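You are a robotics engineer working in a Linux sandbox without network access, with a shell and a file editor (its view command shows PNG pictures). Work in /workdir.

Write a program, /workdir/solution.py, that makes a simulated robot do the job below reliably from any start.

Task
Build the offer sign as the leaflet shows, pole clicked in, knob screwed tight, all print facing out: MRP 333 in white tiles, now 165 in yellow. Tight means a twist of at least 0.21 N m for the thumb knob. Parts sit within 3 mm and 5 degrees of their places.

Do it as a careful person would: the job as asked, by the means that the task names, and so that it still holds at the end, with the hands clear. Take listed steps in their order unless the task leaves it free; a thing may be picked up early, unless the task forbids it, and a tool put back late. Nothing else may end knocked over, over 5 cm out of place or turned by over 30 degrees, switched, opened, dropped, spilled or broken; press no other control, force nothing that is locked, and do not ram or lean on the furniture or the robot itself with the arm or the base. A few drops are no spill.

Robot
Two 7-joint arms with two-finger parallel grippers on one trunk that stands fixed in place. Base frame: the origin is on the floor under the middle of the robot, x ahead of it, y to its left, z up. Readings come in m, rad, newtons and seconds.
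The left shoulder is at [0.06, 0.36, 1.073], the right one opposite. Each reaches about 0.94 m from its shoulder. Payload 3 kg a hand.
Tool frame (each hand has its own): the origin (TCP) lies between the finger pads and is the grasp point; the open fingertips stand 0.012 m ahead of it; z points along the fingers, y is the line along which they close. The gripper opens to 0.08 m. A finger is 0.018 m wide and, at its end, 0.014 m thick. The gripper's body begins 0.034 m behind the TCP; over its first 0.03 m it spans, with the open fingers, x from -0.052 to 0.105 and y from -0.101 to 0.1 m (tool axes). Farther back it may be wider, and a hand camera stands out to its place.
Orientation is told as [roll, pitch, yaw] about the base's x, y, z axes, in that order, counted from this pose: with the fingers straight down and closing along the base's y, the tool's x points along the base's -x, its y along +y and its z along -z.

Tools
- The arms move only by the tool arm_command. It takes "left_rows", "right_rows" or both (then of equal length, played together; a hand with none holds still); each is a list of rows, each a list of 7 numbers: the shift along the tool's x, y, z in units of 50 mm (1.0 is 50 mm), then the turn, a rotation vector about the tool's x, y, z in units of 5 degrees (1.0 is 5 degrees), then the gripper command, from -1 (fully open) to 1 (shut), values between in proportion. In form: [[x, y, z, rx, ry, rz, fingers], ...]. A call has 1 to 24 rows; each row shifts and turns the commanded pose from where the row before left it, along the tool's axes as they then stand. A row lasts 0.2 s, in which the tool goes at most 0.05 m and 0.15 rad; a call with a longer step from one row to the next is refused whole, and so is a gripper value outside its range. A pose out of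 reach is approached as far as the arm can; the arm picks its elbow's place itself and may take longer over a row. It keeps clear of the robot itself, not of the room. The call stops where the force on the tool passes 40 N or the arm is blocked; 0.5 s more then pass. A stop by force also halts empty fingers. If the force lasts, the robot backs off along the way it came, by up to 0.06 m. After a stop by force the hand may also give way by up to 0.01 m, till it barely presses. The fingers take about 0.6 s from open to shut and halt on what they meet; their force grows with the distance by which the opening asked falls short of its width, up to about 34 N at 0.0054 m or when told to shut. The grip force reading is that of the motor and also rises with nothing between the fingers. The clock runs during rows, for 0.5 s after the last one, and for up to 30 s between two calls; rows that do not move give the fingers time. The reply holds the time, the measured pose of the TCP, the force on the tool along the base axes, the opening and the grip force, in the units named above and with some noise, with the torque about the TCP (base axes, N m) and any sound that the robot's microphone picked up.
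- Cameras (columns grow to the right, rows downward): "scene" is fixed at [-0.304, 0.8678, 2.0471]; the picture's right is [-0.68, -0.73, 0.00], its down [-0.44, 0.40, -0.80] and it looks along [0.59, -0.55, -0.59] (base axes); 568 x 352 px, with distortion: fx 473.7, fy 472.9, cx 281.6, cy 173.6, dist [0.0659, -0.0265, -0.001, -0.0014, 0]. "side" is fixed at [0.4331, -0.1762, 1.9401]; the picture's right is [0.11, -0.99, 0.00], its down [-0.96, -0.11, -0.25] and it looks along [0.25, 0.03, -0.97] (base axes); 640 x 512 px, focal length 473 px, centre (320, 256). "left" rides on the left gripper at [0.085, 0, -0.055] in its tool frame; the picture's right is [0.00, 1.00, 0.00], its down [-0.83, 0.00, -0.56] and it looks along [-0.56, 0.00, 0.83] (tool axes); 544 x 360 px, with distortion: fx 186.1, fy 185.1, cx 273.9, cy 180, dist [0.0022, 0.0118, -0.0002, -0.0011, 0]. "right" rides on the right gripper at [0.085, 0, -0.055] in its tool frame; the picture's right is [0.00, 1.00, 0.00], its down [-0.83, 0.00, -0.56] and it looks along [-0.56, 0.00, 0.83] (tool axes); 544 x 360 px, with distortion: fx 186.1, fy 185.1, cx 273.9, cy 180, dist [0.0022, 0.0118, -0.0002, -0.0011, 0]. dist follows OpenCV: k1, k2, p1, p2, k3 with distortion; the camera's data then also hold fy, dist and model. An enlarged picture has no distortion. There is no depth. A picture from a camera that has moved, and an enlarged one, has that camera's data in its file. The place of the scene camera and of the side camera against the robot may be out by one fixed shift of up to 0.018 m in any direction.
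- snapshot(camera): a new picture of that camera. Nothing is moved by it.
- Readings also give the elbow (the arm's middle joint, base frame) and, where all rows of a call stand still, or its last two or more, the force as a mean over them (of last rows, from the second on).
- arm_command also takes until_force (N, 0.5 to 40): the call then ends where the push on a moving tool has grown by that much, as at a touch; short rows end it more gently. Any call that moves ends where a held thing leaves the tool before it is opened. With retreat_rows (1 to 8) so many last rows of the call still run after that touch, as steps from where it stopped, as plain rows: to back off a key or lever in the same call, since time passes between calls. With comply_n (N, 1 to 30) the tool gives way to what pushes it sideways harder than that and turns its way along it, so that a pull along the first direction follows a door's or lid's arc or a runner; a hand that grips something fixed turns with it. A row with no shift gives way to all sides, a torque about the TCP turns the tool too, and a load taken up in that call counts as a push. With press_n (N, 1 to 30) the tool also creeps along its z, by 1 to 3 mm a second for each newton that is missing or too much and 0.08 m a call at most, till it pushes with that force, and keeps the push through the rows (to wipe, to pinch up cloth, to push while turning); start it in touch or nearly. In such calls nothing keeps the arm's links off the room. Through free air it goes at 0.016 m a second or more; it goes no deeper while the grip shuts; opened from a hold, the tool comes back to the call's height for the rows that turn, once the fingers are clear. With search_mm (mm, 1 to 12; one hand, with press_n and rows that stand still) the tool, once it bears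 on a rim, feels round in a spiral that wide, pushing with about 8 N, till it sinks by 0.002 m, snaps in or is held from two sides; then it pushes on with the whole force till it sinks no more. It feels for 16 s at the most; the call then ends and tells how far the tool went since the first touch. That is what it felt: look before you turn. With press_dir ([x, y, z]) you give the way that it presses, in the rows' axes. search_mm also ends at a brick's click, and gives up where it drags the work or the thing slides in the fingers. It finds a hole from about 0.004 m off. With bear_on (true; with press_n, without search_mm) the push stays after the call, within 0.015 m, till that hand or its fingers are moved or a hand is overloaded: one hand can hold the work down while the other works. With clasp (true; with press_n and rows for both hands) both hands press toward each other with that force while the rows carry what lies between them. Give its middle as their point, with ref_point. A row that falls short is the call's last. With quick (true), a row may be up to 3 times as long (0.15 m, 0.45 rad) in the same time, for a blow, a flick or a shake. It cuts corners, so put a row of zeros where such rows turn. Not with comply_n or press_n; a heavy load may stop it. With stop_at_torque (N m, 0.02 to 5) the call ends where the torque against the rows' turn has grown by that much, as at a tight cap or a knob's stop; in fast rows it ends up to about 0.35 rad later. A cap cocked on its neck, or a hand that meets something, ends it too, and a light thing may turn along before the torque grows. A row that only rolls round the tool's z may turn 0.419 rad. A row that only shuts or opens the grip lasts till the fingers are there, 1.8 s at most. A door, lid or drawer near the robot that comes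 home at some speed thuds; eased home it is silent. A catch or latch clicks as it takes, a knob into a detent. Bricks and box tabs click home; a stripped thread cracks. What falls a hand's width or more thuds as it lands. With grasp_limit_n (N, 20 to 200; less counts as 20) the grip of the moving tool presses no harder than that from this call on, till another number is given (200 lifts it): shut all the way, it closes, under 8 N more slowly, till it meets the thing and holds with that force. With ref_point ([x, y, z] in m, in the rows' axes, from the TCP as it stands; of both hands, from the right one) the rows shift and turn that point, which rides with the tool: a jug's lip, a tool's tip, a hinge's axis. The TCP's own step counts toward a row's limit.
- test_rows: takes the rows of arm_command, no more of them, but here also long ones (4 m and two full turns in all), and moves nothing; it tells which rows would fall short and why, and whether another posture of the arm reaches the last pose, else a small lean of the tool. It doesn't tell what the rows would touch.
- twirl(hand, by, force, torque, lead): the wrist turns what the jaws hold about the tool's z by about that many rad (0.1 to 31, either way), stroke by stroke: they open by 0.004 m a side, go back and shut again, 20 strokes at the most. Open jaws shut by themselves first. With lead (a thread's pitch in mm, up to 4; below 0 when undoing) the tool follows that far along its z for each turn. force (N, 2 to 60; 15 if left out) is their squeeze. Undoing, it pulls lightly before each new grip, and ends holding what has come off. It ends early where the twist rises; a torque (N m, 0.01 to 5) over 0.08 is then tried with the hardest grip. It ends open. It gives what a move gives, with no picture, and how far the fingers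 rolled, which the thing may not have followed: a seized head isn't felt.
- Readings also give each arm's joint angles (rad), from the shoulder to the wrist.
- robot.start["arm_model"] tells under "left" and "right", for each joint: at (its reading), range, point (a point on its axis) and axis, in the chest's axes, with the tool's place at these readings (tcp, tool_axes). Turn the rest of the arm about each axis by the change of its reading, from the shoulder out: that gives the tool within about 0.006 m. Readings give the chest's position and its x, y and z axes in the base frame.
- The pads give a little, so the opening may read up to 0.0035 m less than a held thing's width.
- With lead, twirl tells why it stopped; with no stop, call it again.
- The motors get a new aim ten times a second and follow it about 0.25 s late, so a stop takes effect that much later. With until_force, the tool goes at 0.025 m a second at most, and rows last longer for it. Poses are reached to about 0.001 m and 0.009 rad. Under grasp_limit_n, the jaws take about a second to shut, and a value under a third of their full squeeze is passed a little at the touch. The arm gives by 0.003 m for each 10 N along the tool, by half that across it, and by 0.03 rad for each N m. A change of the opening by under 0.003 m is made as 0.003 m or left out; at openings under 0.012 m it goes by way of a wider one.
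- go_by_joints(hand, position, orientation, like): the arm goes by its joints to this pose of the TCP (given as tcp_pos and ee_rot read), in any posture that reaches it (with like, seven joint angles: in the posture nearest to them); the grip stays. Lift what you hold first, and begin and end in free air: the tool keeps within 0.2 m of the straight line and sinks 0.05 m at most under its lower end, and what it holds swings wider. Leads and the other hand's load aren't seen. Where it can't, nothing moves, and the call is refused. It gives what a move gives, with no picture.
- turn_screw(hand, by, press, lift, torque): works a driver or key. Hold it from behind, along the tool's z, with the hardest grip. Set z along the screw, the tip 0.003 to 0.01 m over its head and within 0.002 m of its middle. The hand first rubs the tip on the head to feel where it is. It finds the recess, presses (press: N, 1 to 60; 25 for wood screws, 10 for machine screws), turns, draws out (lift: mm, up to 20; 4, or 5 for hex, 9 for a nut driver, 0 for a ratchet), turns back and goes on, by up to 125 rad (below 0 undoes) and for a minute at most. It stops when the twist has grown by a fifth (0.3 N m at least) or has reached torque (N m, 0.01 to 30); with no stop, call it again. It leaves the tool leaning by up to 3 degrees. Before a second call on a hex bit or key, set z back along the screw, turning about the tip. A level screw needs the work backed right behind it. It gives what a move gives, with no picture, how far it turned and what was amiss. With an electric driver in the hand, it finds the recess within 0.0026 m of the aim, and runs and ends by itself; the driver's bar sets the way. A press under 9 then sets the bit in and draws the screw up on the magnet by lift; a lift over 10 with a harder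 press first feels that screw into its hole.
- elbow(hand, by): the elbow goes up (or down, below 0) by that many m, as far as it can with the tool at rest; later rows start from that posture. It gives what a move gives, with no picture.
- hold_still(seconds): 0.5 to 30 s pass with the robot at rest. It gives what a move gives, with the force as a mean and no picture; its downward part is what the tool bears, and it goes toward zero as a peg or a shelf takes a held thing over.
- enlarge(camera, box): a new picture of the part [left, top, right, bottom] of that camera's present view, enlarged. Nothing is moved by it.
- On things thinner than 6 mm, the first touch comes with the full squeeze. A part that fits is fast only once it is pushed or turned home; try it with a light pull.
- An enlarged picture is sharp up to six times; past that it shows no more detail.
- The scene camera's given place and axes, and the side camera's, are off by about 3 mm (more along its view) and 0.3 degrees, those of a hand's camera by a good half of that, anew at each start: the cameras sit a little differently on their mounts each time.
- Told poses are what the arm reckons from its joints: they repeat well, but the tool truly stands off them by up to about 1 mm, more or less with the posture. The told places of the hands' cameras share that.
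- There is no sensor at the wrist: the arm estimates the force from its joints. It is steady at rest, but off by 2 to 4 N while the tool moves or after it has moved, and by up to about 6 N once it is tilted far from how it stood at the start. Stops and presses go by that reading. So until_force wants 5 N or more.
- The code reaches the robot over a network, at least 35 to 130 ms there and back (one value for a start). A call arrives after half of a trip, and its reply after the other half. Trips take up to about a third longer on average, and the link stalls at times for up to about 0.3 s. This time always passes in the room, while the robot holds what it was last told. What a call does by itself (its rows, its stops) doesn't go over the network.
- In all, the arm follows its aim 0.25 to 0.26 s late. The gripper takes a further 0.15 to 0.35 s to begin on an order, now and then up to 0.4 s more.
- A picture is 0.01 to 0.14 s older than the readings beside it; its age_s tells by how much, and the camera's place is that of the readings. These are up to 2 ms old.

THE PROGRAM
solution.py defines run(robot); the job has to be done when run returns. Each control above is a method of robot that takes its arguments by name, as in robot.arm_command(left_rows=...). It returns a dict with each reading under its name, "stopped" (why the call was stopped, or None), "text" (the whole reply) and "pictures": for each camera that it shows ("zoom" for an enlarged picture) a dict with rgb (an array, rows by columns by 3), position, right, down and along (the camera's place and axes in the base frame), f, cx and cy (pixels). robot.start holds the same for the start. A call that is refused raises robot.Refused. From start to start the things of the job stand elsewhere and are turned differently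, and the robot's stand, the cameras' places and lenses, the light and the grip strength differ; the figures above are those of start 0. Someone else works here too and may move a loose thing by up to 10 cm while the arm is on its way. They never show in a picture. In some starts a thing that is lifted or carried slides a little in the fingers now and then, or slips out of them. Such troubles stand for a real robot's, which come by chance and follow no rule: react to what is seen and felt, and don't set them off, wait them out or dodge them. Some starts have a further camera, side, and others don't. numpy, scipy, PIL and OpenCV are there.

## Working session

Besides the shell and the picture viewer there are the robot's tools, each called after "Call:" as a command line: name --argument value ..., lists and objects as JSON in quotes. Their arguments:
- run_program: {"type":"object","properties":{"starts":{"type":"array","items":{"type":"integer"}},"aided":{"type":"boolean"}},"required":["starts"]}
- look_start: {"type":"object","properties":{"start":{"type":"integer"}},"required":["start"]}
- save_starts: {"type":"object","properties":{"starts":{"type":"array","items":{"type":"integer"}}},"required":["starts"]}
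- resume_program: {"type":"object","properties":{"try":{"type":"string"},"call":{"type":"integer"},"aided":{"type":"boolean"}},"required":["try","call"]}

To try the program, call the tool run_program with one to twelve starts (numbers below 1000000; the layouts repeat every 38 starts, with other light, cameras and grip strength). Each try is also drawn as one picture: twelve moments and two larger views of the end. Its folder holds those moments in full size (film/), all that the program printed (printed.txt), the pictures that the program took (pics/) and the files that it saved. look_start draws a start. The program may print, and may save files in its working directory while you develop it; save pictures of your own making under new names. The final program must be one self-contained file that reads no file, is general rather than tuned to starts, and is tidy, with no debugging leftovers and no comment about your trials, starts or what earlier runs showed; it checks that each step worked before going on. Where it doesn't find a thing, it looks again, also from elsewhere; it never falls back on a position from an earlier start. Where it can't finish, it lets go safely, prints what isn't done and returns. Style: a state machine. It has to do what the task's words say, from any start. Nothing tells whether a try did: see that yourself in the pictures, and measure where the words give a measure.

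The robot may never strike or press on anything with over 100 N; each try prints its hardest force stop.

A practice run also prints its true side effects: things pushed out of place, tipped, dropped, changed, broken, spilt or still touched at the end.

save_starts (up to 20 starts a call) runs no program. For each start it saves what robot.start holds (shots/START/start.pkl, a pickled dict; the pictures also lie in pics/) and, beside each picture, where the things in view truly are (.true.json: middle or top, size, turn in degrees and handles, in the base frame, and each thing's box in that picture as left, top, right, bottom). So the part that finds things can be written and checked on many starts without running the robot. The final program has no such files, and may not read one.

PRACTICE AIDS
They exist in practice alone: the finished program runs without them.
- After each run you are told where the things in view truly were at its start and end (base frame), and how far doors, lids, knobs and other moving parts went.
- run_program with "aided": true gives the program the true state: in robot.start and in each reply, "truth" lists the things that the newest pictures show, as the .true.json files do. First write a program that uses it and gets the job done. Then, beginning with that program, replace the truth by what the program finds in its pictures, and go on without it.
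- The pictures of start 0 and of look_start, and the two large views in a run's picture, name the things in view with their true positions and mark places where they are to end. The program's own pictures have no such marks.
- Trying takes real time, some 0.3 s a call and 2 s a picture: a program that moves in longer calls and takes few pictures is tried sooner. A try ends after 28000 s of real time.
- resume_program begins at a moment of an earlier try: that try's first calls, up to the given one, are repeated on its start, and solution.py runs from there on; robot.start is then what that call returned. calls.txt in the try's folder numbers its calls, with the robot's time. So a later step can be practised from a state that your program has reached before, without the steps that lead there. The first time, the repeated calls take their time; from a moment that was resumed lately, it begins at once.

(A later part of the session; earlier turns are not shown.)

View /workdir/v/m1.png

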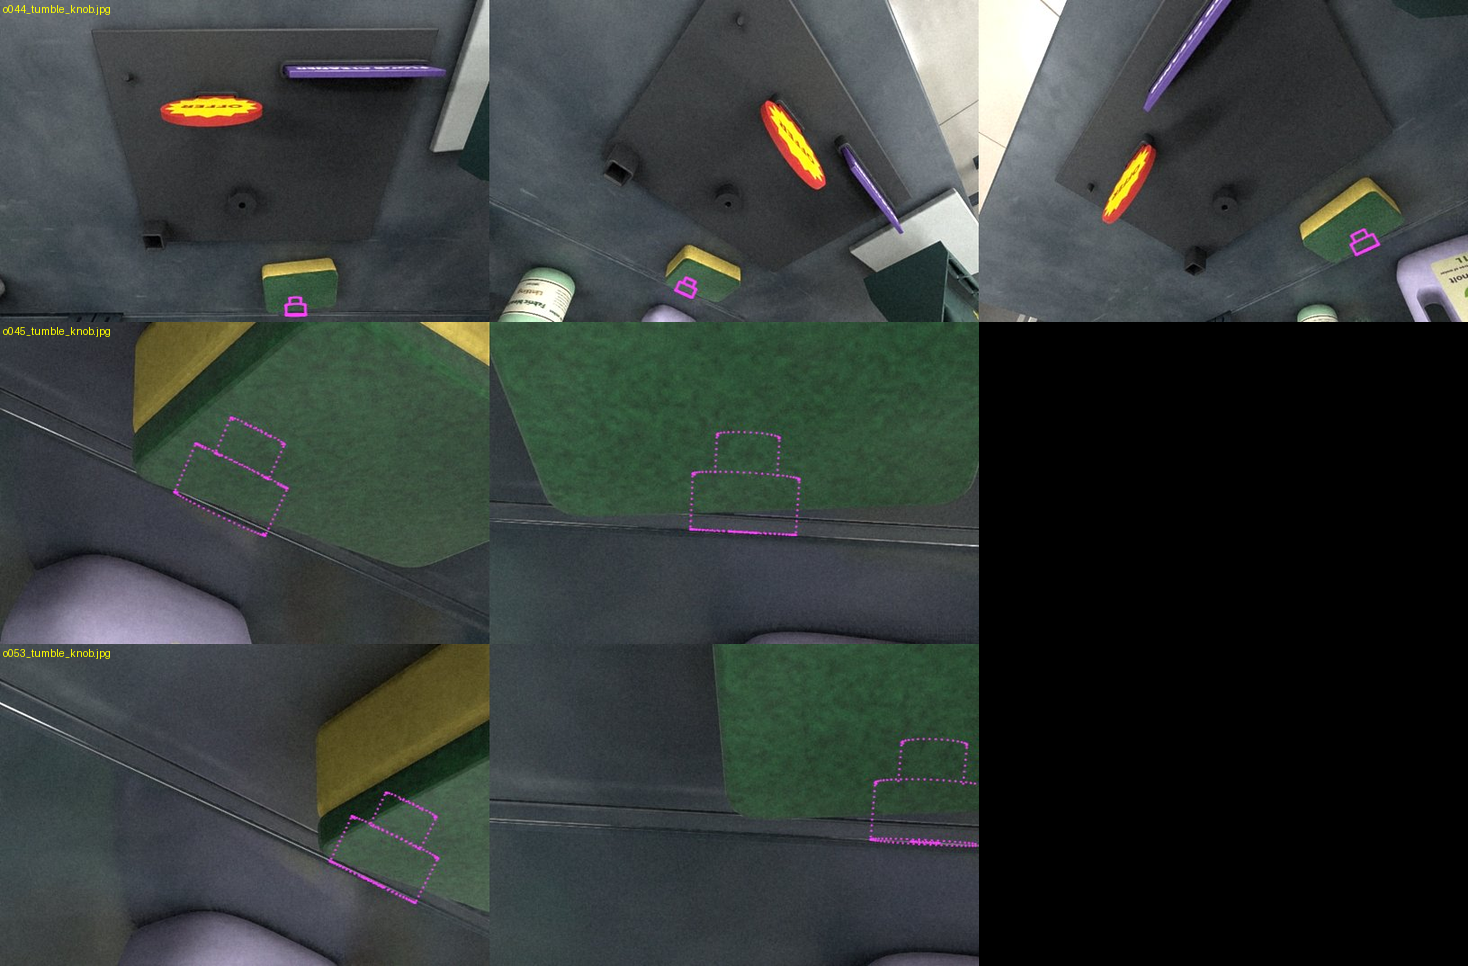

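```bash
cd /workdir && cat src/43_fallen.py && cat src/40_vision.py
```

```text
# ---------------------------------------------------------------------------
# A part that has fallen may lie in any attitude.  It is sought in several views at once.
# ---------------------------------------------------------------------------

LEVELS = (TABLE_TOP, HOLDER_TOP, FOOT_TOP)
# Where the print is on the front of a card: half its width, its lower end and its upper end, in mm.
PRINTS = {WHITE_TILE: (7, 19, 39), YELLOW_TILE: (12, 21, 56), PLATE: (46, 26, 34), DISC: (30, 25, 85)}


def relief(bodies, spots):
    """The height of the table, or of what stands on it, at each of the spots."""
    feet = np.c_[spots, np.full(len(spots), TABLE_TOP)]
    return TABLE_TOP + 0.25 * np.max([shape.cover(pose, feet + 0.25 * EZ, feet) * (shape is not STATION)
                                      for shape, pose in bodies], axis=0)


def colour_support(shape, view, points):
    """How much the picture has any of the shape's colours at the points."""
    row, column, inside = view.cells(points)
    return np.max([view.colour_map(colour) for colour in shape.skin], axis=0)[row, column] * inside


@lru_cache(maxsize=None)
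def aspects(shape):
    """Some of a shape's edge points, ways to look at it, and for each way the points that it does not hide itself."""
    some = thinned(np.arange(len(shape.points)), 160 if shape is FRAME else 60)
    ways = unit(np.random.default_rng(0).normal(size=(400, 3)))
    eyes = shape.middle + 0.35 * ways
    return some, ways, np.array([~shape.hides(np.eye(4), eye, shape.outline(np.eye(4), eye, some)[0]) for eye in eyes])


def glance(shape, poses, views, blur):
    """Quick scores for a stack of poses: edges within blur, and the shape's colours within them but not beyond."""
    (some, ways, bare), edges, colours, count = aspects(shape), 0.0, 0.0, 0.0
    middles = poses[:, :3, :3] @ shape.middle + poses[:, :3, 3]
    for view in views:
        points, tangents = shape.outline(poses, view.eye, some)
        normals, weights = view.edge_normals(points, tangents)
        row, column, inside = view.cells(points)
        weights *= bare[np.argmax(((view.eye - middles)[:, None] @ poses[:, :3, :3])[:, 0] @ ways.T, axis=1)]
        shown = inside & (view.project(points)[1] < view.depths[row, column] + 5 * MM + blur)
        tolerance = blur * view.focal / np.median(view.project(middles)[1])
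        edges += (view.edge_support(points, normals, tolerance)[0] * weights * shown).sum(axis=1)
        count += (weights * (0.3 + 0.7 * shown)).sum(axis=1) + len(some) / 6
        if shape.skin:
            inward = unit(middles[:, None] - points[:, ::3]) * (2 * MM + blur / 2)
            within, beyond = (colour_support(shape, view, points[:, ::3] + way * inward).mean(axis=1) for way in (1, -1))
            colours += np.maximum(within - 0.7 * beyond, 0)
    return (edges / count + 0.1) * (0.1 + colours / len(views))


def posed(shape, middles, attitudes):
    poses = np.tile(np.eye(4), (len(middles), 1, 1))
    poses[:, :3, :3], poses[:, :3, 3] = attitudes, middles - attitudes @ shape.middle
    return poses


def scatter(shape, centre, span, views, others, chance):
    """Random poses round a point, upright, on a side or tumbled; more of them where the shape's colours show."""
    hull = ConvexHull(shape.corners)
    first, second, third = np.moveaxis(shape.corners[hull.simplices], 1, 0)
    areas = np.linalg.norm(np.cross(second - first, third - first), axis=1)
    downs = np.vstack([chance.choice(hull.equations[:, :3], 950, p=areas / areas.sum()), np.tile(-EZ, (250, 1))])
    downs = unit(downs + chance.normal(0, 0.02, (1200, 3)))
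    rests = Rotation.from_rotvec(unit(np.cross(downs, -EZ)) * np.arccos(-downs[:, 2:]))
    rests = Rotation.from_rotvec(np.outer(chance.uniform(-math.pi, math.pi, 1200), EZ)) * rests
    attitudes = np.vstack([rests.as_matrix(), Rotation.random(1800, chance).as_matrix()])
    heights = chance.exponential(0.04, 3000) * (chance.uniform(size=3000) < 0.2)
    heights -= ((shape.corners - shape.middle) @ attitudes[:, 2].T).min(axis=0)
    spots = centre[:2] + chance.uniform(-span, span, (20000, 2))
    spots = np.c_[spots, np.where(chance.uniform(size=20000) < 0.5, chance.choice(LEVELS, 20000), relief(others, spots))]
    picks = chance.integers(3000, size=300000)
    middles = chance.choice(spots, len(picks)) + np.outer(heights[picks], EZ)
    odds = chance.uniform(size=len(picks))
    if shape.skin:
        ring = shape.size / 2 * np.array([EX, EY, -EX, -EY, 0 * EZ])
        odds *= 0.05 + np.mean([colour_support(shape, view, middles + ring[:, None]).max(axis=0) for view in views], axis=0)
    best = np.argsort(-odds)[:30000]
    return posed(shape, middles[best], attitudes[picks[best]])


def varied(shape, middles, attitudes, count, blur, chance):
    """So many poses for each one given, of which the first is the same and the last lie about blur away."""
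    steps = (chance.normal(0, blur, (count, len(middles), 6)) * np.linspace(0, 1, count)[:, None, None]).reshape(-1, 6)
    turns = Rotation.from_rotvec(steps[:, 3:] / min(shape.size, 0.05)).as_matrix()
    return posed(shape, np.tile(middles, (count, 1)) + steps[:, :3], turns @ np.tile(attitudes, (count, 1, 1)))


def breed(shape, poses, views, others, chance):
    """Varies the best distinct poses in ever smaller steps.  Gives the last ones, the best first, and not all from one spot."""
    for blur, keep in zip(np.array([9, 8, 7, 5, 4, 3, 2, 1.5, 1]) * MM, (600, 400, 300, 200, 150, 100, 70, 50, 40)):
        scores = np.concatenate([glance(shape, chunk, views, blur) for chunk in np.array_split(poses, 10)])
        poses = poses[np.argsort(-scores)[:12 * keep]]
        middles = poses[:, :3, :3] @ shape.middle + poses[:, :3, 3]
        cells = np.c_[middles, abs(poses[:, :3, 1:3]).reshape(-1, 6) * shape.size] // (3 * blur)
        kept = np.sort(np.unique(cells, axis=0, return_index=True)[1])
        points = np.vstack([shape.middle, shape.corners[thinned(np.arange(len(shape.corners)), 20)]])
        points = points @ np.swapaxes(poses[kept, :3, :3], 1, 2) + poses[kept, None, :3, 3]
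        depths = np.min([points[..., 2] - TABLE_TOP if other is STATION else other.depth(place, points)
                         for other, place in others], axis=0)
        kept = kept[(depths[:, 0] > 0) & (depths.min(axis=1) > -4.5 * MM - blur)]
        crowds = np.tril(np.linalg.norm(middles[kept, None] - middles[kept], axis=2) < 0.025).sum(axis=1)
        kept = np.sort(kept[np.argsort(crowds > keep / 10, kind="stable")[:keep]])
        if blur == MM or not len(kept):
            return poses[kept]
        poses = varied(shape, middles[kept], poses[kept, :3, :3], 24, blur, chance)


def tumble(shape, poses, views, others, chance):
    """The best matches that grow out of the poses.  The edges of the other things do not count."""
    views, tried, matches = [view.without(others, shape) for view in views], [], []
    for pose in breed(shape, poses, views, others, chance):
        if shape in (POLE, KNOB) and tilt_of(pose) > 10 * DEG:
            pose = pose @ turn(EZ, math.atan2(-pose[2, 0], pose[2, 1]))
        if len(tried) < 9 and all(shape.hull.depth(carry(invert(each) @ pose, shape.corners)).max() > 5 * MM for each in tried):
            tried.append(pose)
            matches.append(fit(shape, oriented(shape, pose, views, others), views, slack(shape, pose), others, tries=4))
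    return sorted(matches, key=lambda match: -match.score * glance(shape, match.pose[None], views, 2 * MM)[0])


def slack(shape, pose):
    return freedoms(pose, (2, 2, 2), (4, 4, 0 if shape in (POLE, KNOB) else 4))


def laid_flat(shape, pose):
    """The pose set down squarely on a level top, if it is all but that."""
    axis = pose[:3, np.argmax(abs(pose[2, :3]))]
    flat = turned_about(pose, shape.middle, np.cross(axis * np.sign(axis[2]), EZ))
    flat = raised(flat, min(np.array(LEVELS) - carry(flat, shape.corners)[:, 2].min(), key=abs))
    return flat if np.abs(carry(flat, shape.corners) - carry(pose, shape.corners)).max() < 2.5 * MM else pose


def ink_on_face(shape, pose, view, others):
    """Points of the card's face that the view shows, and how much each differs from the ground."""
    sight = unit(carry(invert(pose), view.eye) - shape.middle)
    right, _, top = shape.corners.max(axis=0)
    spots = np.array([(x, 0.0, z) for x, z in product(np.arange(-right, right, 1.5 * MM), np.arange(0, top, 1.5 * MM))])
    spots = spots[np.all([shape.depth(np.eye(4), spots + 3 * MM * way) < 0 for way in (EX, EZ, -EX, -EZ)], axis=0)]
    spots = spots + 2 * MM * np.sign(sight[1]) * EY
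    spots = spots[view.sees(carry(pose, spots), others) & (abs(sight[1]) > 0.3)]
    if len(spots) < 60:
        return spots[:0], np.zeros(0)
    shade = np.log(view.sample(view.rgb[..., 1], view.project(carry(pose, spots))[0]) + 6.0)
    return spots, ramp(abs(shade - np.median(shade)), 0.35, 0.6)


def oriented(shape, pose, views, others):
    """The pose, turned over or end for end if a card's print or the pole's stud shows that it lies so."""
    if shape is POLE:
        ends = [pose, turned_about(pose, (0, 0, 85 * MM), pose[:3, 0] * math.pi)]
        scores = [fit(STUD, end, views, freedoms(move=(1, 1, 1)), [(POLE, end), *others], tries=2).score for end in ends]
        return ends[1] if scores[1] > scores[0] + 0.1 else pose
    if shape not in CARDS:
        return pose
    spots, ink = (np.concatenate(column) for column in zip(*(ink_on_face(shape, pose, view, others) for view in views)))
    half, low, high = np.array(PRINTS[shape]) * MM
    flips = [turned_about(np.eye(4), shape.middle, axis * math.pi) for axis in (0 * EZ, EZ, EX, EY)][:2 if shape is DISC else 4]
    scores = []
    for flip in flips:
        x, y, z = carry(flip, spots).T
        scores.append(np.sum((ink - 0.15) * ((y < 0) & (abs(x) < half) & (z > low) & (z < high))))
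    return pose @ flips[np.argmax(scores)] if max(scores) > scores[0] + 6 else pose


# ---------------------------------------------------------------------------
# Vision: shapes are searched for in pictures and then fitted to their edges.
# ---------------------------------------------------------------------------

class View:
    """An undistorted picture, its camera's pose, and the (shape, pose) pairs in the way."""

    BINS = 8

    def __init__(self, rgb, camera, focal, centre, blockers=(), white=(1.0, 1.0, 1.0)):
        self.rgb, self.camera, self.focal = rgb, camera, focal
        self.centre = np.array(centre, float) - 0.5
        self.blockers, self.white = list(blockers), np.array(white, np.float32)
        self._maps = {}

    @property
    def eye(self):
        return self.camera[:3, 3]

    def project(self, points):
        local = (points - self.eye) @ self.camera[:3, :3]
        depth = np.maximum(local[..., 2], 1e-3)
        return self.centre + self.focal * local[..., :2] / depth[..., None], depth

    def inside(self, pixels, border=3):
        height, width = self.rgb.shape[:2]
        return ((pixels > border) & (pixels < (width - 1 - border, height - 1 - border))).all(axis=-1)

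    def sees(self, points, blockers=(), border=3):
        seen = self.inside(self.project(points)[0], border)
        for shape, pose in [*blockers, *self.blockers]:
            if seen.any():
                seen[seen] = ~shape.hides(pose, self.eye, points[seen])
        return seen

    def edge_normals(self, points, tangents):
        """Unit normals of edges in the picture, and how little the edges are foreshortened."""
        pixels, depth = self.project(points)
        along = (self.project(points + 1e-4 * tangents)[0] - pixels) * (depth / self.focal / 1e-4)[..., None]
        return unit(along[..., ::-1] * (1, -1)), np.minimum(np.linalg.norm(along, axis=-1), 1.0)

    def cells(self, points):
        """The row and column in which each point shows, and whether it is in the picture."""
        pixels = np.rint(self.project(points)[0])
        inside = self.inside(pixels, 0)
        pixels = np.where(inside[..., None], pixels, 0).astype(int)
        return pixels[..., 1], pixels[..., 0], inside

    def edge_support(self, points, normals, tolerance):
        """How well an edge with this normal shows near each point, and whether the point is in the picture."""
        bins = np.round(np.arctan2(normals[..., 1], normals[..., 0]) / math.pi * self.BINS).astype(int) % self.BINS
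        row, column, inside = self.cells(points)
        return self.edge_map(min(tolerance, 12))[bins, row, column] * inside, inside

    def without(self, bodies, sought):
        """The view with the known things' edges taken out, and the depths at which they show.

        A small part could be mistaken for a bit of the scenery, so for it that is taken out as well."""
        height, width = self.rgb.shape[:2]
        grid = np.dstack(np.meshgrid(np.arange(1.5, width + 1, 4), np.arange(1.5, height + 1, 4)))
        ends = carry(self.camera, np.insert((grid.reshape(-1, 2) - self.centre) / self.focal, 2, 1.0, axis=1))
        covers = {shape: 0.0 for shape, _ in [*bodies, *self.blockers]}
        for shape, pose in [*bodies, *self.blockers]:
            covers[shape] = np.maximum(covers[shape], shape.cover(pose, self.eye, ends))
        scenery = (covers[STATION] > 0) & (ends[:, 2] + covers[STATION] * (self.eye[2] - ends[:, 2]) > TABLE_TOP + 2 * MM)
        depths, mask = (np.kron(table.reshape(grid.shape[:2]), np.ones((4, 4)))[:height, :width].astype(np.float32)
                        for table in (1 - np.max(list(covers.values()), axis=0), ~scenery | (sought is FRAME)))
        view = View(np.uint8(self.rgb * mask[..., None]), self.camera, self.focal, self.centre + 0.5, self.blockers, self.white)
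        for shape, pose in bodies:
            points, tangents = shape.outline(pose, self.eye)
            seen = self.sees(points, bodies)
            (starts, spans), (stops, _) = (self.project((points + way * MM * tangents)[seen]) for way in (-2.5, 2.5))
            for start, stop, span in zip(starts.astype(int).tolist(), stops.astype(int).tolist(), spans):
                cv2.line(mask, start, stop, 0.0, int(min(3 + 2 * MM * self.focal / span, 15)))
        view.gradients, view.depths = [part * mask[..., None] for part in self.gradients], depths
        return view

    @staticmethod
    def sample(image, pixels):
        flat = np.clip(pixels, -9, 9999).astype(np.float32).reshape(-1, pixels.shape[-2], 2)
        values = cv2.remap(image, flat, None, cv2.INTER_LINEAR, borderValue=0)
        return values.reshape(pixels.shape[:-1] + image.shape[2:])

    @cached_property
    def gradients(self):
        """Gradients of the colour planes along x and y, in units of the picture's grain."""
        smooth = cv2.GaussianBlur(np.sqrt(self.rgb.astype(np.float32) + 4), (0, 0), 0.9)
        pair = [cv2.Scharr(smooth, -1, 1, 0), cv2.Scharr(smooth, -1, 0, 1)]
        grain = max(float(np.percentile(np.linalg.norm(pair[0], axis=2), 40)), 0.3)
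        return [part / grain for part in pair]

    def edge_map(self, tolerance):
        """For each edge direction: how well an edge within so many pixels shows."""
        tolerance = max(1, int(round(tolerance)))
        if tolerance not in self._maps:
            grad_x, grad_y = self.gradients
            angles = np.arange(self.BINS) * math.pi / self.BINS
            across = [np.linalg.norm(grad_x * math.cos(a) + grad_y * math.sin(a), axis=2) for a in angles]
            disc = cv2.getStructuringElement(cv2.MORPH_ELLIPSE, (tolerance // 2 * 2 + 1,) * 2)
            layers = []
            for index, angle in enumerate(angles):
                layer = np.maximum(across[index] - across[index - self.BINS // 2], 0)
                layer = cv2.filter2D(layer, -1, streak(angle + math.pi / 2, 4))
                layer = cv2.dilate(layer ** 2 / (layer ** 2 + 4), disc)
                layers.append(cv2.GaussianBlur(layer, (0, 0), 0.4 * tolerance + 0.3))
            layers = np.array(layers)
            self._maps[tolerance] = layers - 0.8 * layers.mean(axis=0)
        return self._maps[tolerance]

    def colour_map(self, colour):
        if colour not in self._maps:
            self._maps[colour] = colour_likeness(cv2.GaussianBlur(self.rgb, (0, 0), 1.3) / self.white, colour)
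        return self._maps[colour]

    def edge_offsets(self, pixels, normals, reach):
        """Edges found across each model point: their offsets in pixels and their strengths."""
        steps = np.arange(-reach - 1, reach + 2)
        tangents = normals[:, ::-1] * (1, -1)
        spots = pixels[:, None] + steps[None, :, None] * normals[:, None]
        grad_x, grad_y = (sum(self.sample(part, spots + k * tangents[:, None]) for k in (-3, -1.5, 0, 1.5, 3)) / 5
                          for part in self.gradients)
        across = np.linalg.norm(grad_x * normals[:, :1, None] + grad_y * normals[:, 1:, None], axis=2)
        along = np.linalg.norm(grad_x * tangents[:, :1, None] + grad_y * tangents[:, 1:, None], axis=2)
        before, here, after = across[:, :-2], across[:, 1:-1], across[:, 2:]
        peaks = (here > before) & (here >= after) & (here > 1.5) & (here > 2 * along[:, 1:-1])
        offsets = steps[1:-1] + 0.5 * (after - before) / np.maximum(2 * here - before - after, 1e-6)
        return np.where(peaks, offsets, 0.0), np.where(peaks, (here - 1) / (here + 2.5), 0.0)


def streak(angle, half):
    """A filter that averages along a direction."""
    x, y = np.meshgrid(*[np.arange(-half, half + 1.0)] * 2)
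    along, across = x * math.cos(angle) + y * math.sin(angle), y * math.cos(angle) - x * math.sin(angle)
    kernel = np.exp(-across ** 2 / 0.6 - along ** 2 / half ** 2)
    return (kernel / kernel.sum()).astype(np.float32)


def ramp(values, low, high):
    return np.clip((values - low) / (high - low), 0, 1).astype(np.float32)


def colour_likeness(image, colour):
    """From 0 to 1: how much each pixel has one of the parts' colours."""
    red, green, blue = np.moveaxis(np.log(image.astype(np.float32) + 6), -1, 0)
    light = (red + green + blue) / 3
    plain = ramp(np.maximum(abs(red - green), abs(blue - green)), 0.30, 0.18)
    if colour == "yellow":
        return ramp(np.minimum(red, green) - blue, 0.35, 0.6) * ramp(red - green, 0.45, 0.3) * ramp(red, 4.0, 4.4)
    if colour == "red":
        return ramp(red - np.maximum(green, blue), 0.3, 0.55)
    if colour == "purple":
        return ramp(blue - green, 0.28, 0.45) * ramp(red - green, 0.02, 0.12)
    if colour == "green":
        return ramp(green - red, 0.14, 0.24) * ramp(blue - green, 0.13, 0.06) * ramp(blue - green, -0.25, -0.15)
    if colour == "light":
        return plain * ramp(light, 4.35, 4.6)
    if colour == "hole":
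        return ramp(light, 3.4, 3.1)
    return ramp(light, 4.3, 4.05) * ramp(blue - red, 0.22, 0.12) * ramp(green - red, 0.16, 0.1)


Match = namedtuple("Match", "pose score")
CELL = 0.08
NO_SHIFT = np.zeros((1, 3))


def search(shape, guesses, views, span, step, others=(), keep=4):
    """Tries each guess at all level shifts up to span; gives the best distinct matches."""
    ticks = np.arange(-round(span / step), round(span / step) + 1) * step
    shifts = np.array([(x, y, 0.0) for x, y in product(ticks, ticks)])
    some = thinned(np.arange(len(shape.points)), 300)
    matches = []
    for guess in guesses:
        blockers = [(shape, guess), *others]
        sums, weight = np.zeros(len(shifts)), 0.0
        for view in views:
            pixel, depth = view.project(carry(guess, shape.middle))
            if view.inside(pixel, -0.5 * view.focal * shape.size / depth):
                points, tangents = shape.outline(guess, view.eye, some)
                chosen = thinned(np.flatnonzero(view.sees(points, blockers, -99)), 120)
                normals, weights = view.edge_normals(points[chosen], tangents[chosen])
                support, inside = view.edge_support(points[chosen] + shifts[:, None], normals, step * view.focal / depth)
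                sums += support @ weights
                weight += inside @ weights
        scores = sums / np.maximum(weight, 25) * (0.2 + 0.8 * colour_share(shape, guess, views, others, shifts))
        scores *= exposure(shape, guess, views, others, shifts)
        matches.append(Match(nudged(guess, shifts[np.argmax(scores)]), float(scores.max())))
    distinct = []
    for match in sorted(matches, key=lambda m: -m.score):
        if len(distinct) < keep and all(
                distance(match.pose, m.pose) > 3 * step or angle_between(match.pose, m.pose) > 25 * DEG for m in distinct):
            distinct.append(match)
    return distinct


def colour_share(shape, pose, views, others=(), shifts=NO_SHIFT):
    """For each shift of the pose: the share of the shape's skin that shows in its colours."""
    sums, counts = np.ones((2, len(shifts)))
    for view, (colour, skin) in product(views, shape.skin.items()):
        if colour == "hole" and abs(unit(view.eye - pose[:3, 3]) @ pose[:3, 2]) < 0.6:
            continue
        skin = carry(pose, skin[thinned(np.arange(len(skin)), 80)])
        row, column, inside = view.cells(skin[view.sees(skin, [(shape, pose), *others], -99)] + shifts[:, None])
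        sums += (view.colour_map(colour)[row, column] * inside).sum(axis=1)
        counts += inside.sum(axis=1)
    return sums / counts


def exposure(shape, pose, views, others, shifts=NO_SHIFT):
    """For each shift of the pose: 1, or less where the shape would be hidden for the most part."""
    points = carry(pose, shape.points[thinned(np.arange(len(shape.points)), 9)]) + shifts[:, None]
    seen = np.any([view.sees(points.reshape(-1, 3), others) for view in views], axis=0)
    return np.minimum(seen.reshape(len(shifts), -1).mean(axis=1) / 0.6, 1.0)


def rests_freely(shape, pose, others):
    """Whether a shape at this pose is neither sunk into a larger thing nor afloat."""
    gap = clearance([(shape, pose)], [body for body in others if body[0].size > shape.size], 3 * MM)
    return gap > -2.5 * MM and (gap < 3 * MM or carry(pose, shape.corners)[:, 2].min() < TABLE_TOP + MM)


def find(shape, rests, spots, views, others=(), levels=(TABLE_TOP,)):
    """Looks for a shape round the spots, in each of its ways to rest and on each level."""
    step = min(shape.size / 6, 12 * MM)
    cube = np.array(list(product(*[np.linspace(-CELL / 2, CELL / 2, 9)] * 2, (-shape.size / 4, 0, shape.size / 4))))
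    guesses = []
    for spot in spots:
        place = shift(*spot, np.mean(levels))
        cloud = carry(place @ rests[0], shape.middle) + cube
        if not shape.skin or any(
                view.sample(view.colour_map(colour), view.project(cloud)[0])[view.sees(cloud, others)].sum() > 1
                for view, colour in product(views, shape.skin)):
            guesses += [place @ rest for rest in rests]
    best = Match(None, 0.0)
    for rough in search(shape, guesses, views, CELL / 2, step, others, keep=4):
        for level in levels:
            turns = [nudged(rough.pose, (0, 0, level - np.mean(levels)), (0, 0, angle * DEG)) for angle in range(-9, 10, 3)]
            pose = search(shape, turns, views, 2 * step, step / 4, others, keep=1)[0].pose
            if rests_freely(shape, pose, others):
                pose, score = fit(shape, pose, views, freedoms(move=(4, 4, 0), rotation=(0, 0, 2)), others, tries=4)
                best = max(best, Match(pose, score * exposure(shape, pose, views, others)[0]), key=lambda m: m.score)
    return best


def thinned(indices, most):
    return indices if len(indices) <= most else indices[np.linspace(0, len(indices) - 1, most).astype(int)]


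class EdgeSet:
    """The edges that pictures show near a shape at a pose, and how a small move would meet them."""

    def __init__(self, shape, pose, views, reach, others=(), pivot=None):
        self.pivot = carry(pose, shape.middle) if pivot is None else pivot
        rows = [self._gather(shape, pose, view, reach, others) for view in views]
        rows = [row for row in rows if row]
        self.count = sum(len(row[0]) for row in rows)
        if rows:
            self.rates, self.offsets, self.strengths, self.weights, self.pixel = (
                np.concatenate(column) for column in zip(*rows))

    def _gather(self, shape, pose, view, reach, others):
        points, tangents = shape.outline(pose, view.eye)
        seen = view.sees(points, [(shape, pose), *others])
        if not seen.any():
            return None
        points, tangents = points[seen], tangents[seen]
        pixels, depth = view.project(points)
        normals, weights = view.edge_normals(points, tangents)
        pixel = depth / view.focal
        rates = np.stack([np.sum((view.project(points + 1e-5 * axis)[0] - pixels) * normals, axis=1)
                          for axis in np.eye(3)], axis=1) * pixel[:, None] / 1e-5
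        offsets, strengths = view.edge_offsets(pixels, normals, int(np.clip(reach / np.median(pixel), 3, 45)))
        strongest = np.argsort(-strengths, axis=1)[:, :7]
        offsets, strengths = (np.take_along_axis(table, strongest, axis=1) for table in (offsets, strengths))
        rates = np.hstack([rates, np.cross(points - self.pivot, rates)])
        return rates, offsets * pixel[:, None], strengths, weights, pixel

    def likeness(self, moves, blur):
        """For each move and model point, how near and strong its edges are."""
        misses = self.offsets[None] - (moves @ self.rates.T)[:, :, None]
        spread = blur ** 2 + (0.6 * self.pixel[:, None]) ** 2
        return self.strengths * np.exp(-misses ** 2 / (2 * spread)), misses

    def score(self, moves, blur):
        return self.likeness(moves, blur)[0].max(axis=2) @ self.weights / self.weights.sum()

    def settle(self, move, freedom, blurs, drift):
        """Least squares on the nearest edges.  A move is freedom @ (numbers of about 1)."""
        for blur in blurs:
            likeness, misses = (table[0] for table in self.likeness((freedom @ move)[None], blur))
            best = likeness.argmax(axis=1)[:, None]
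            miss = np.take_along_axis(misses, best, axis=1)[:, 0]
            weight = np.take_along_axis(likeness, best, axis=1)[:, 0] * self.weights
            weight = weight / (4 * (max(blur / 2, 0.25 * MM) ** 2 + (0.6 * self.pixel) ** 2))
            rates = self.rates @ freedom
            normal = rates.T @ (rates * weight[:, None]) + np.eye(len(move))
            move = move + np.linalg.solve(normal, rates.T @ (weight * miss) - move - drift)
        return move


def freedoms(axes=np.eye(4), move=(0, 0, 0), rotation=(0, 0, 0)):
    """The moves that a fit may make: so many mm along, and degrees about, the given axes."""
    table = np.zeros((6, 6))
    table[:3, :3] = axes[:3, :3] * np.array(move) * MM
    table[3:, 3:] = axes[:3, :3] * np.array(rotation) * DEG
    return table[:, np.abs(table).sum(axis=0) > 0]


def fit(shape, pose, views, freedom, others=(), pivot=None, tries=10):
    """Fits a pose to the pictures' edges.  The score tells how well the edges and colours show."""
    pivot = shape.middle if pivot is None else invert(pose)[:3] @ np.append(pivot, 1)
    reach = np.abs(freedom[:3]).sum(axis=1).max() + shape.size * np.abs(freedom[3:]).sum(axis=1).max()
    drift = np.zeros(freedom.shape[1])
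    for stage, reach in enumerate((float(np.clip(reach, 2 * MM, 12 * MM)), 2 * MM, 1.2 * MM)):
        edges = EdgeSet(shape, pose, views, reach, others, carry(pose, pivot))
        if edges.count < 8:
            return Match(pose, 0.0)
        if stage == 0:
            starts = np.random.default_rng(0).uniform(-1, 1, (300, len(drift)))
            starts[0] = 0
            ranking = np.concatenate([edges.score(chunk @ freedom.T, reach / 6) for chunk in np.split(starts, 6)])
            blurs = np.geomspace(max(reach / 5, 0.6 * MM), 0.3 * MM, 7)
            moves = np.array([edges.settle(starts[index], freedom, blurs, drift)
                              for index in (0, *np.argsort(-ranking)[:tries])])
            steps = moves @ freedom.T
            shifts = steps[:, :3] + np.cross(steps[:, 3:], carry(pose, shape.middle) - edges.pivot)
            scores = edges.score(steps, 0.35 * MM) * (0.7 + 0.3 * colour_share(shape, pose, views, others, shifts))
            move = moves[np.argmax(scores - 0.004 * (moves ** 2).sum(axis=1))]
        else:
            move = edges.settle(0 * drift, freedom, np.array([0.7, 0.5, 0.4, 0.3]) * MM, drift)
        drift += move
        step = freedom @ move
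        pose = shift(*(edges.pivot + step[:3])) @ turn(step[3:]) @ shift(*-edges.pivot) @ pose
    colour = colour_share(shape, pose, views, others)[0]
    return Match(pose, float(edges.score(step[None], 0.45 * MM)[0] * (0.5 + 0.5 * colour)))
```

```bash
cd /workdir && ls dev; ls runs/04[3479]*/tum*.pkl | wc -l; grep -l "tum" dev/*.py v/*.py | head; for s in 253 255 261 262 263; do echo == $s; grep -n -B6 -A10 "SETBACK" runs/049_start$s/log.txt | grep -v "way \[" | cut -c1-190 | head -70; done
```

```text
_r.py
carry38.py
core.py
dbg.py
digits.pkl
digits.py
drops.py
e1.py
e10.py
e11.py
e12.py
e2.py
e20.py
e3.py
e4.py
e5.py
e6.py
e7.py
e8.py
e9.py
far.py
finds.py
fishtest.py
fitfinger.py
fitframe.py
fitmodels.py
fk.py
geo.py
lib0.py
names.py
plan38.py
refind.py
routes38.py
scores.py
state.py
stop_plan.py
sumlog.py
survey11.py
t1.py
t2.py
trace.py
truthworld.py
tum0.py
tumrate.py
tumshow.py
tumtest.py
why.py
xknob.py
845
dev/trace.py
dev/tum0.py
dev/tumrate.py
dev/tumshow.py
dev/tumtest.py
== 253
196-      height 8.5 [ 0.3 -1.4 -0.7]
197-#363 715s/980s release 
198-#365 718s/983s press_home 
199-#372 727s/991s verify 
200-      o073 fit frame 0.61 moved [-0.8  1.5 -0.1] 0.2deg  err [0.5 2.8 1.1] h-1 tilt0 
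201-      o074 fit white tile 0.72 moved [-0.9 -2.6  2.7] 0.3deg  err [-0.6  0.   3.8] h-1 tilt0 
202:   SETBACK the white tile does not sit home 
203-#373 727s/991s recover 
204-#375 729s/993s press_home 
205-#382 738s/999s verify 
206-      o075 fit frame 0.61 moved [-1.8  0.2  0.4] 0.3deg  err [-1.3  3.1  1.7] h-1 tilt0 
207-      o076 fit white tile 0.88 moved [ 0.6 -2.9  0.3] 0.9deg  err [-1.1  0.1  1.9] h-1 tilt0 
208-      misfit 3.0 0.3 0.9
209-#383 738s/1000s approach left white tile 3 lean 28 cost 1.06 -> frame
210-      o077 fit white tile 0.90 moved [ 0.1 -0.1  0.7] 0.5deg  err [-0.  -0.3  2.7] h-0 tilt0 
211-      o078 fit white tile 0.80 moved [-0.   0.2 -0. ] 0.1deg  err [-0.1 -0.1  2.7] h-0 tilt0 
212-#390 747s/1007s grasp 
== 255
99-#169 438s/682s grasp 
100-      gap 39.2
101-#177 446s/688s carry 
103-       left arm_command #179 ['heard: thud', 'stopped in row 7 (left hand): the held thing left the tool; '] [-2.1, 0.3, 0.3] 0.0292
104-      go failed left [ 603.1  -41.4 1044.2] miss [-38.9  68.8  20.4] 1.1deg spare 189 twist 85 swing [ -0.7 -28.    0. ] q [0.2, 0.02, 0.42, 2.19, -0.52, 0.58, 0.96]
105:   SETBACK the left arm was stopped: stopped in row 7 (left hand): the held thing left the tool; the commanded pose is now the measured one 
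106-#179 452s/696s recover 
107-#181 454s/697s search yellow tile
108-      o042 fit yellow tile 0.16 moved [-0.6 -1.2  2.5] 2.2deg  err [ 84.4 -69.7 102. ] h1 tilt90 FAILED
109-      o043 fit yellow tile 0.18 moved [ 0.8 -0.9 -5.7] 5.3deg  err [ 1.  56.3 -5.6] h3 tilt0 FAILED
110-      o044 tum01 far 3 0.76 0.76 at [520.1  27.7 877.5] y [-0.  0.  1.] z [ 1. -0.  0.]  err [-0.9  0.7 -0.5] h-180 tilt90 7s
111-      o045 tum02 close 3 0.84 0.84 0.84 at [520.9  27.3 878.1] y [0. 0. 1.] z [ 1. -0. -0.]  err [-0.1  0.3  0.1] h-180 tilt90 3s
112-      look_round True 0.84  err [-0.1  0.3 -0.1] h-180 tilt90
113-#195 479s/727s approach left yellow tile 1 lean 0 cost 10.84 -> station MAKESHIFT at [ 0.  11.7 30.5] y[ 1. -0.  0.] z[-0. -1. -0.] w39 put lean 0
114-      o046 fit yellow tile 0.91 moved [-0.   0.2  0.1] 0.4deg  err [-0.1  0.5  0. ] h-180 tilt90 
115-      o047 fit yellow tile 0.93 moved [ 0.6 -0.3  0.3] 0.3deg  err [0.4 0.3 0.3] h-180 tilt90 
--
151-      replan False tile rack cost 1.46
152-#285 611s/872s insert 
153-      height -2.0 [-1.5 -0.1  3.8]
154-#286 614s/875s release 
155-#288 616s/878s approach right yellow tile 1 lean 28 cost 1.08 -> frame
156-      o059 fit yellow tile 0.81 moved [ 1.3 -0.4  0.5] 1.1deg  err [0.2 0.2 0.1] h-179 tilt180 
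157:   SETBACK the yellow tile is the other way round 
158-#294 633s/889s recover 
159-#296 636s/908s approach left yellow tile 1 lean 2 cost 0.24 -> FISH MAKESHIFT at [17.3  0.1 -1. ] y[-0.1  1.  -0. ] z[0. 0. 1.] w12 put lean 0
160-      o060 fit yellow tile 0.86 moved [-0.1  0.5 -0.1] 1.2deg  err [0.1 0.6 0.1] h1 tilt180 
161-      o061 fit yellow tile 0.74 moved [ 0.3 -0.1  0.2] 0.5deg  err [0.3 0.5 0.2] h0 tilt180 
162-#304 667s/928s grasp 
163-      gap 3.2
164-#312 676s/937s carry 
165-#312 676s/937s lay_down 
166-      o062 held yellow tile 1 0.58/0.74/0.64 moved [ 0.5 -3.4  9.9] 15.6deg  err [ 0.4 -2.7 10.4] h1 tilt180
== 261
76-#117 233s/473s grasp 
77-      gap 23.8
78-#123 240s/479s carry 
80-       right arm_command #124 ['stopped in row 4 (right hand): the held thing left the tool;'] [-1.4, 0.0, -0.2] 0.0
81-      go failed right [ 734.3   73.2 1124.6] miss [  84.  -190.1  -32.4] 1.3deg spare 14 twist 98 swing [ -0.6 -17.    0. ] q [0.08, 0.71, 0.41, 1.11, -0.42, 1.11, -2.63]
82:   SETBACK the right arm was stopped: stopped in row 4 (right hand): the held thing left the tool; the commanded pose is now the measured one 
83-#124 244s/485s recover 
84-#126 246s/486s search frame
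85-      o032 fit frame 0.10 moved [1.6 2.  7. ] 2.1deg  err [-122.   221.3   65.8] h-3 tilt0 FAILED
86-      o033 tum01 far 3 0.38 0.38 0.38 0.37 at [ 827.7 -144.8  944.3] y [ 1.  0. -0.] z [ 0. -0.  1.]  err [-0.3  0.2  0.3] h0 tilt0 22s
87-      o034 tum02 close 3 0.45 0.45 at [ 827.4 -144.7  944.4] y [ 1.  0. -0.] z [ 0. -0.  1.]  err [-0.6  0.3  0.4] h-0 tilt0 10s
88-      look_round True 0.46  err [-0.9  0.3  0.5] h-0 tilt0
89-#140 291s/548s approach right frame  lean 17 cost 2.29 -> pole
90-      o035 fit frame 0.60 moved [0.2 0.1 0.3] 0.2deg  err [-0.6  0.4  0.8] h-0 tilt0 
91-      o036 fit frame 0.56 moved [0.1 0.1 0. ] 0.1deg  err [-0.6  0.6  0.8] h-0 tilt0 
92-#145 309s/558s grasp 
--
257-#472 940s/1228s grasp 
258-      gap 29.0
259-#480 949s/1233s carry 
261-       left arm_command #482 ['stopped in row 5 (left hand): the held thing left the tool; '] [-0.9, -0.7, -1.3] 0.0
262-      go failed left [ 683.6   -5.4 1085.8] miss [ 43.8 352.6 -80.6] 1.0deg spare 138 twist 78 swing [ -0.8 -28.    0. ] q [0.5, 0.3, -0.48, 2.08, 0.32, 0.33, -0.22]
263:   SETBACK the left arm was stopped: stopped in row 5 (left hand): the held thing left the tool; the commanded pose is now the measured one 
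264-#482 955s/1244s recover 
265-#484 958s/1246s search white tile
266-      o094 fit white tile 0.14 moved [ 1.2 -1.1  6.6] 0.4deg  err [ -2.4 -38.6   6.5] h0 tilt0 FAILED
267-      o095 fit white tile 0.19 moved [-0.9  0.9  7.7] 0.5deg  err [-0.5 56.   8.4] h-0 tilt0 FAILED
268-      o096 tum03 far 3 0.47 0.43 0.34 0.36 at [728.  402.9 905.5] y [ 1.  0. -0.] z [0. 0. 1.]  err [-0.  -0.1  0.5] h0 tilt0 8s
269-      o097 tum04 close 3 0.71 0.71 0.70 0.53 at [728.2 402.8 905.1] y [ 1.  0. -0.] z [ 0. -0.  1.]  err [ 0.2 -0.2  0.1] h-0 tilt0 4s
270-      look_round True 0.71  err [ 0.2 -0.2  0.4] h0 tilt0
271-#501 994s/1282s approach left white tile 3 lean 28 cost 1.06 -> frame
272-      o098 fit white tile 0.91 moved [-1.1 -0.1  0.6] 1.3deg  err [-0.9 -0.3  1. ] h-0 tilt0 
273-      o099 fit white tile 0.80 moved [ 0.2 -0.1  0. ] 0.2deg  err [-0.7 -0.4  1.1] h-0 tilt0 
274-#506 1004s/1288s grasp 
275-      gap 29.0
276-#514 1013s/1294s carry 
278-       left arm_command #516 ['stopped in row 1 (left hand): the held thing left the tool; '] [-0.7, -2.4, -1.5] 0.0
279-      go failed left [ 683.2   -5.4 1085.5] miss [  43.7  390.6 -122.5] 2.7deg spare 138 twist 78 swing [ -0.8 -28.    0. ] q [0.66, 0.44, -0.67, 2.06, 0.81, 0.29, -0.61]
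280:   SETBACK the left arm was stopped: stopped in row 1 (left hand): the held thing left the tool; the commanded pose is now the measured one 
281-#516 1018s/1302s recover 
282-#518 1020s/1304s search white tile
283-      o100 fit white tile 0.15 moved [-1.1 -2.1  8.5] 0.5deg  err [ -4.8 -39.6   8.3] h0 tilt0 FAILED
284-      o101 tum05 far 3 0.47 0.35 0.36 0.36 at [732.2 377.4 907.9] y [ 1.  0. -0.] z [0. 0. 1.]  err [ 0.2 -0.6  2.9] h-0 tilt0 7s
285-      o102 tum06 close 3 0.69 0.44 0.47 0.37 at [732.5 377.1 905.2] y [ 1.  0. -0.] z [ 0. -0.  1.]  err [ 0.5 -0.9  0.2] h1 tilt0 4s
286-      look_round True 0.66  err [ 0.4 -1.   0.4] h1 tilt0
287-#534 1056s/1338s approach left white tile 3 lean 28 cost 1.06 -> frame
288-      o103 fit white tile 0.89 moved [-0.8 -0.2  0.8] 1.3deg  err [-0.4 -1.1  1.2] h0 tilt0 
289-      o104 fit white tile 0.79 moved [ 0.3  0.2 -0.3] 0.1deg  err [-0.1 -0.9  0.9] h0 tilt0 
290-#539 1066s/1345s grasp 
== 262
54-#105 190s/419s align 
55-      o036 fit foot 0.67 moved [-2.   0.4  0.6] 0.0deg  err [-0.9  0.6  1.2] h0 tilt0 
56-      o037 side 0.47 bias [-1.  -0.9  0.7] span 305 slant 57 yaw -50
57-      o038 held pole 2 0.56/0.57/0.57 moved [-0.1 -2.9  0.4] 0.8deg  err [-0.3 -1.9  0.8] h0 tilt0
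58-#111 196s/429s insert 
59-       right arm_command #112 ['stopped in row 6 (right hand): touch; the commanded pose now'] [1.2, -0.7, 1.6] 0.016
60:   SETBACK the pole did not go in height 35.6
61-#112 198s/431s recover 
62-      replan True foot cost 0.03
63-#115 202s/435s carry 
65-#117 210s/445s align 
66-      o039 fit foot 0.57 moved [ 1.1 -0.2  0.2] 0.1deg  err [0.3 0.5 1.4] h0 tilt0 
67-      o040 side 0.49 bias [-0.2 -0.2  0.6] span 363 slant 60 yaw -65
68-      o041 held pole 2 0.64/0.65/0.68 moved [2.4 0.  0.3] 0.5deg  err [-1.  -0.2  1.9] h0 tilt0
69-#124 217s/456s insert 
70-      height 1.3 [-0.5 -0.4  8.3]
== 263
158-#278 607s/866s grasp 
159-      gap 38.9
160-#286 615s/874s carry 
162-#289 624s/889s align 
163-      o063 fit frame 0.27 moved [-1.7  0.4 -1.1] 0.2deg  err [-0.5 -0.4 -0.9] h-0 tilt0 FAILED
164:   SETBACK the frame is not where it was 
165-#291 624s/891s recover 
166-#297 631s/898s search foot
169-      o064 find foot 0.45 [765.7 -110.0 875.7] h4.9 t0.0  err [ 0.9  0.4 -0.1] h-0 tilt0 8s
170-      o065 find foot 0.50 [765.7 -110.1 875.7] h5.1 t0.0  err [ 0.8  0.2 -0.1] h0 tilt0 4s
171-      look_for foot True 0.54  err [-0.3  0.1  1. ] h-0 tilt0
172-      replan True None cost 1.24
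173-#305 650s/946s carry 
174-#305 650s/946s lay_down 
--
218-#396 868s/1170s grasp 
219-      gap 29.2
220-#404 877s/1176s carry 
222-       right arm_command #406 ['heard: thud, thud', 'stopped in row 6 (right hand): the held thing left the tool;'] [-1.6, -0.9, -0.4] 0.0
223-      go failed right [ 716.9 -120.1 1086. ] miss [-37.6  73.6  16.5] 2.3deg spare 169 twist -62 swing [  2.5 -27.9   0. ] q [-0.28, 0.34, 0.86, 1.81, -0.69, 0.77, 0.87]
224:   SETBACK the right arm was stopped: stopped in row 6 (right hand): the held thing left the tool; the commanded pose is now the measured one 
225-#406 882s/1184s recover 
226-#408 884s/1185s search white tile
227-      o082 fit white tile 0.16 moved [1.4 1.6 2.5] 1.8deg  err [  69.2 -246.2  126.4] h5 tilt0 FAILED
228-      o083 fit white tile 0.13 moved [ 0.4 -0.2 -0.3] 0.7deg  err [ -0.5 -57.6   0.9] h0 tilt0 FAILED
229-      o084 tum03 far 3 0.68 0.67 0.46 0.35 at [604.  124.7 881.1] y [-0.1  0.1 -1. ] z [-0.9  0.4  0.1]  err [-0.  -0.3  3.1] h1 tilt90 7s
230-      o085 tum04 close 3 0.84 0.84 0.84 0.84 at [603.8 125.4 879.8] y [-0. -0. -1.] z [-0.9  0.5  0. ]  err [-0.2  0.4  1.8] h0 tilt90 4s
231-      look_round True 0.87  err [-0.2  0.4 -0.1] h0 tilt90
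232-#428 924s/1226s approach right white tile 3 lean 46 cost 4.01 -> frame MAKESHIFT at [  0.  -12.6  21.5] y[-1.  0.  0.] z[ 0.   0.7 -0.7] w29 put lean 44
233-      o086 fit white tile 0.86 moved [0.2 0.  2.2] 0.2deg  err [0.  0.4 2.1] h0 tilt90 
234-      o087 fit white tile 0.85 moved [ 0.1  0.1 -0.3] 0.1deg  err [0.1 0.5 1.8] h0 tilt90 
--
313-      o114 fit frame 0.43 moved [ 2.3  0.1 -0. ] 0.3deg  err [-0.1  0.1  0.9] h0 tilt0 
314-      o115 side 0.36 bias [0.5 0.7 1.4] span 274 slant 79 yaw -45
315-      o116 held disc 2 0.24/0.42/0.48 moved [ 0.4 -2.5 -9.6] 4.5deg  err [0.2 0.8 4. ] h-0 tilt5
316-      replan False frame cost 0.13
317-#589 1156s/1456s insert 
318-       right arm_command #590 ['stopped in row 10 (right hand): touch; the commanded pose no'] [0.2, -1.6, -0.1] 0.0043
319:   SETBACK the disc did not go in height 3.7
320-#590 1159s/1461s recover 
321-      replan False frame cost 0.73
322-#594 1164s/1470s carry 
324-#596 1170s/1479s align 
325-      o117 fit frame 0.42 moved [-0.1  0.3 -0.7] 0.3deg  err [0.1 0.4 0.1] h-0 tilt0 
326-      o118 side 0.47 bias [0.3 1.2 1.5] span 272 slant 78 yaw -20
327-      o119 held disc 2 0.54/0.54/0.46 moved [-0.3  1.3 -3.7] 1.2deg  err [-0.9  0.9  1.3] h0 tilt1
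328-#606 1180s/1493s insert 
329-      height 0.6 [-0.5 -3.1  6.1]
```

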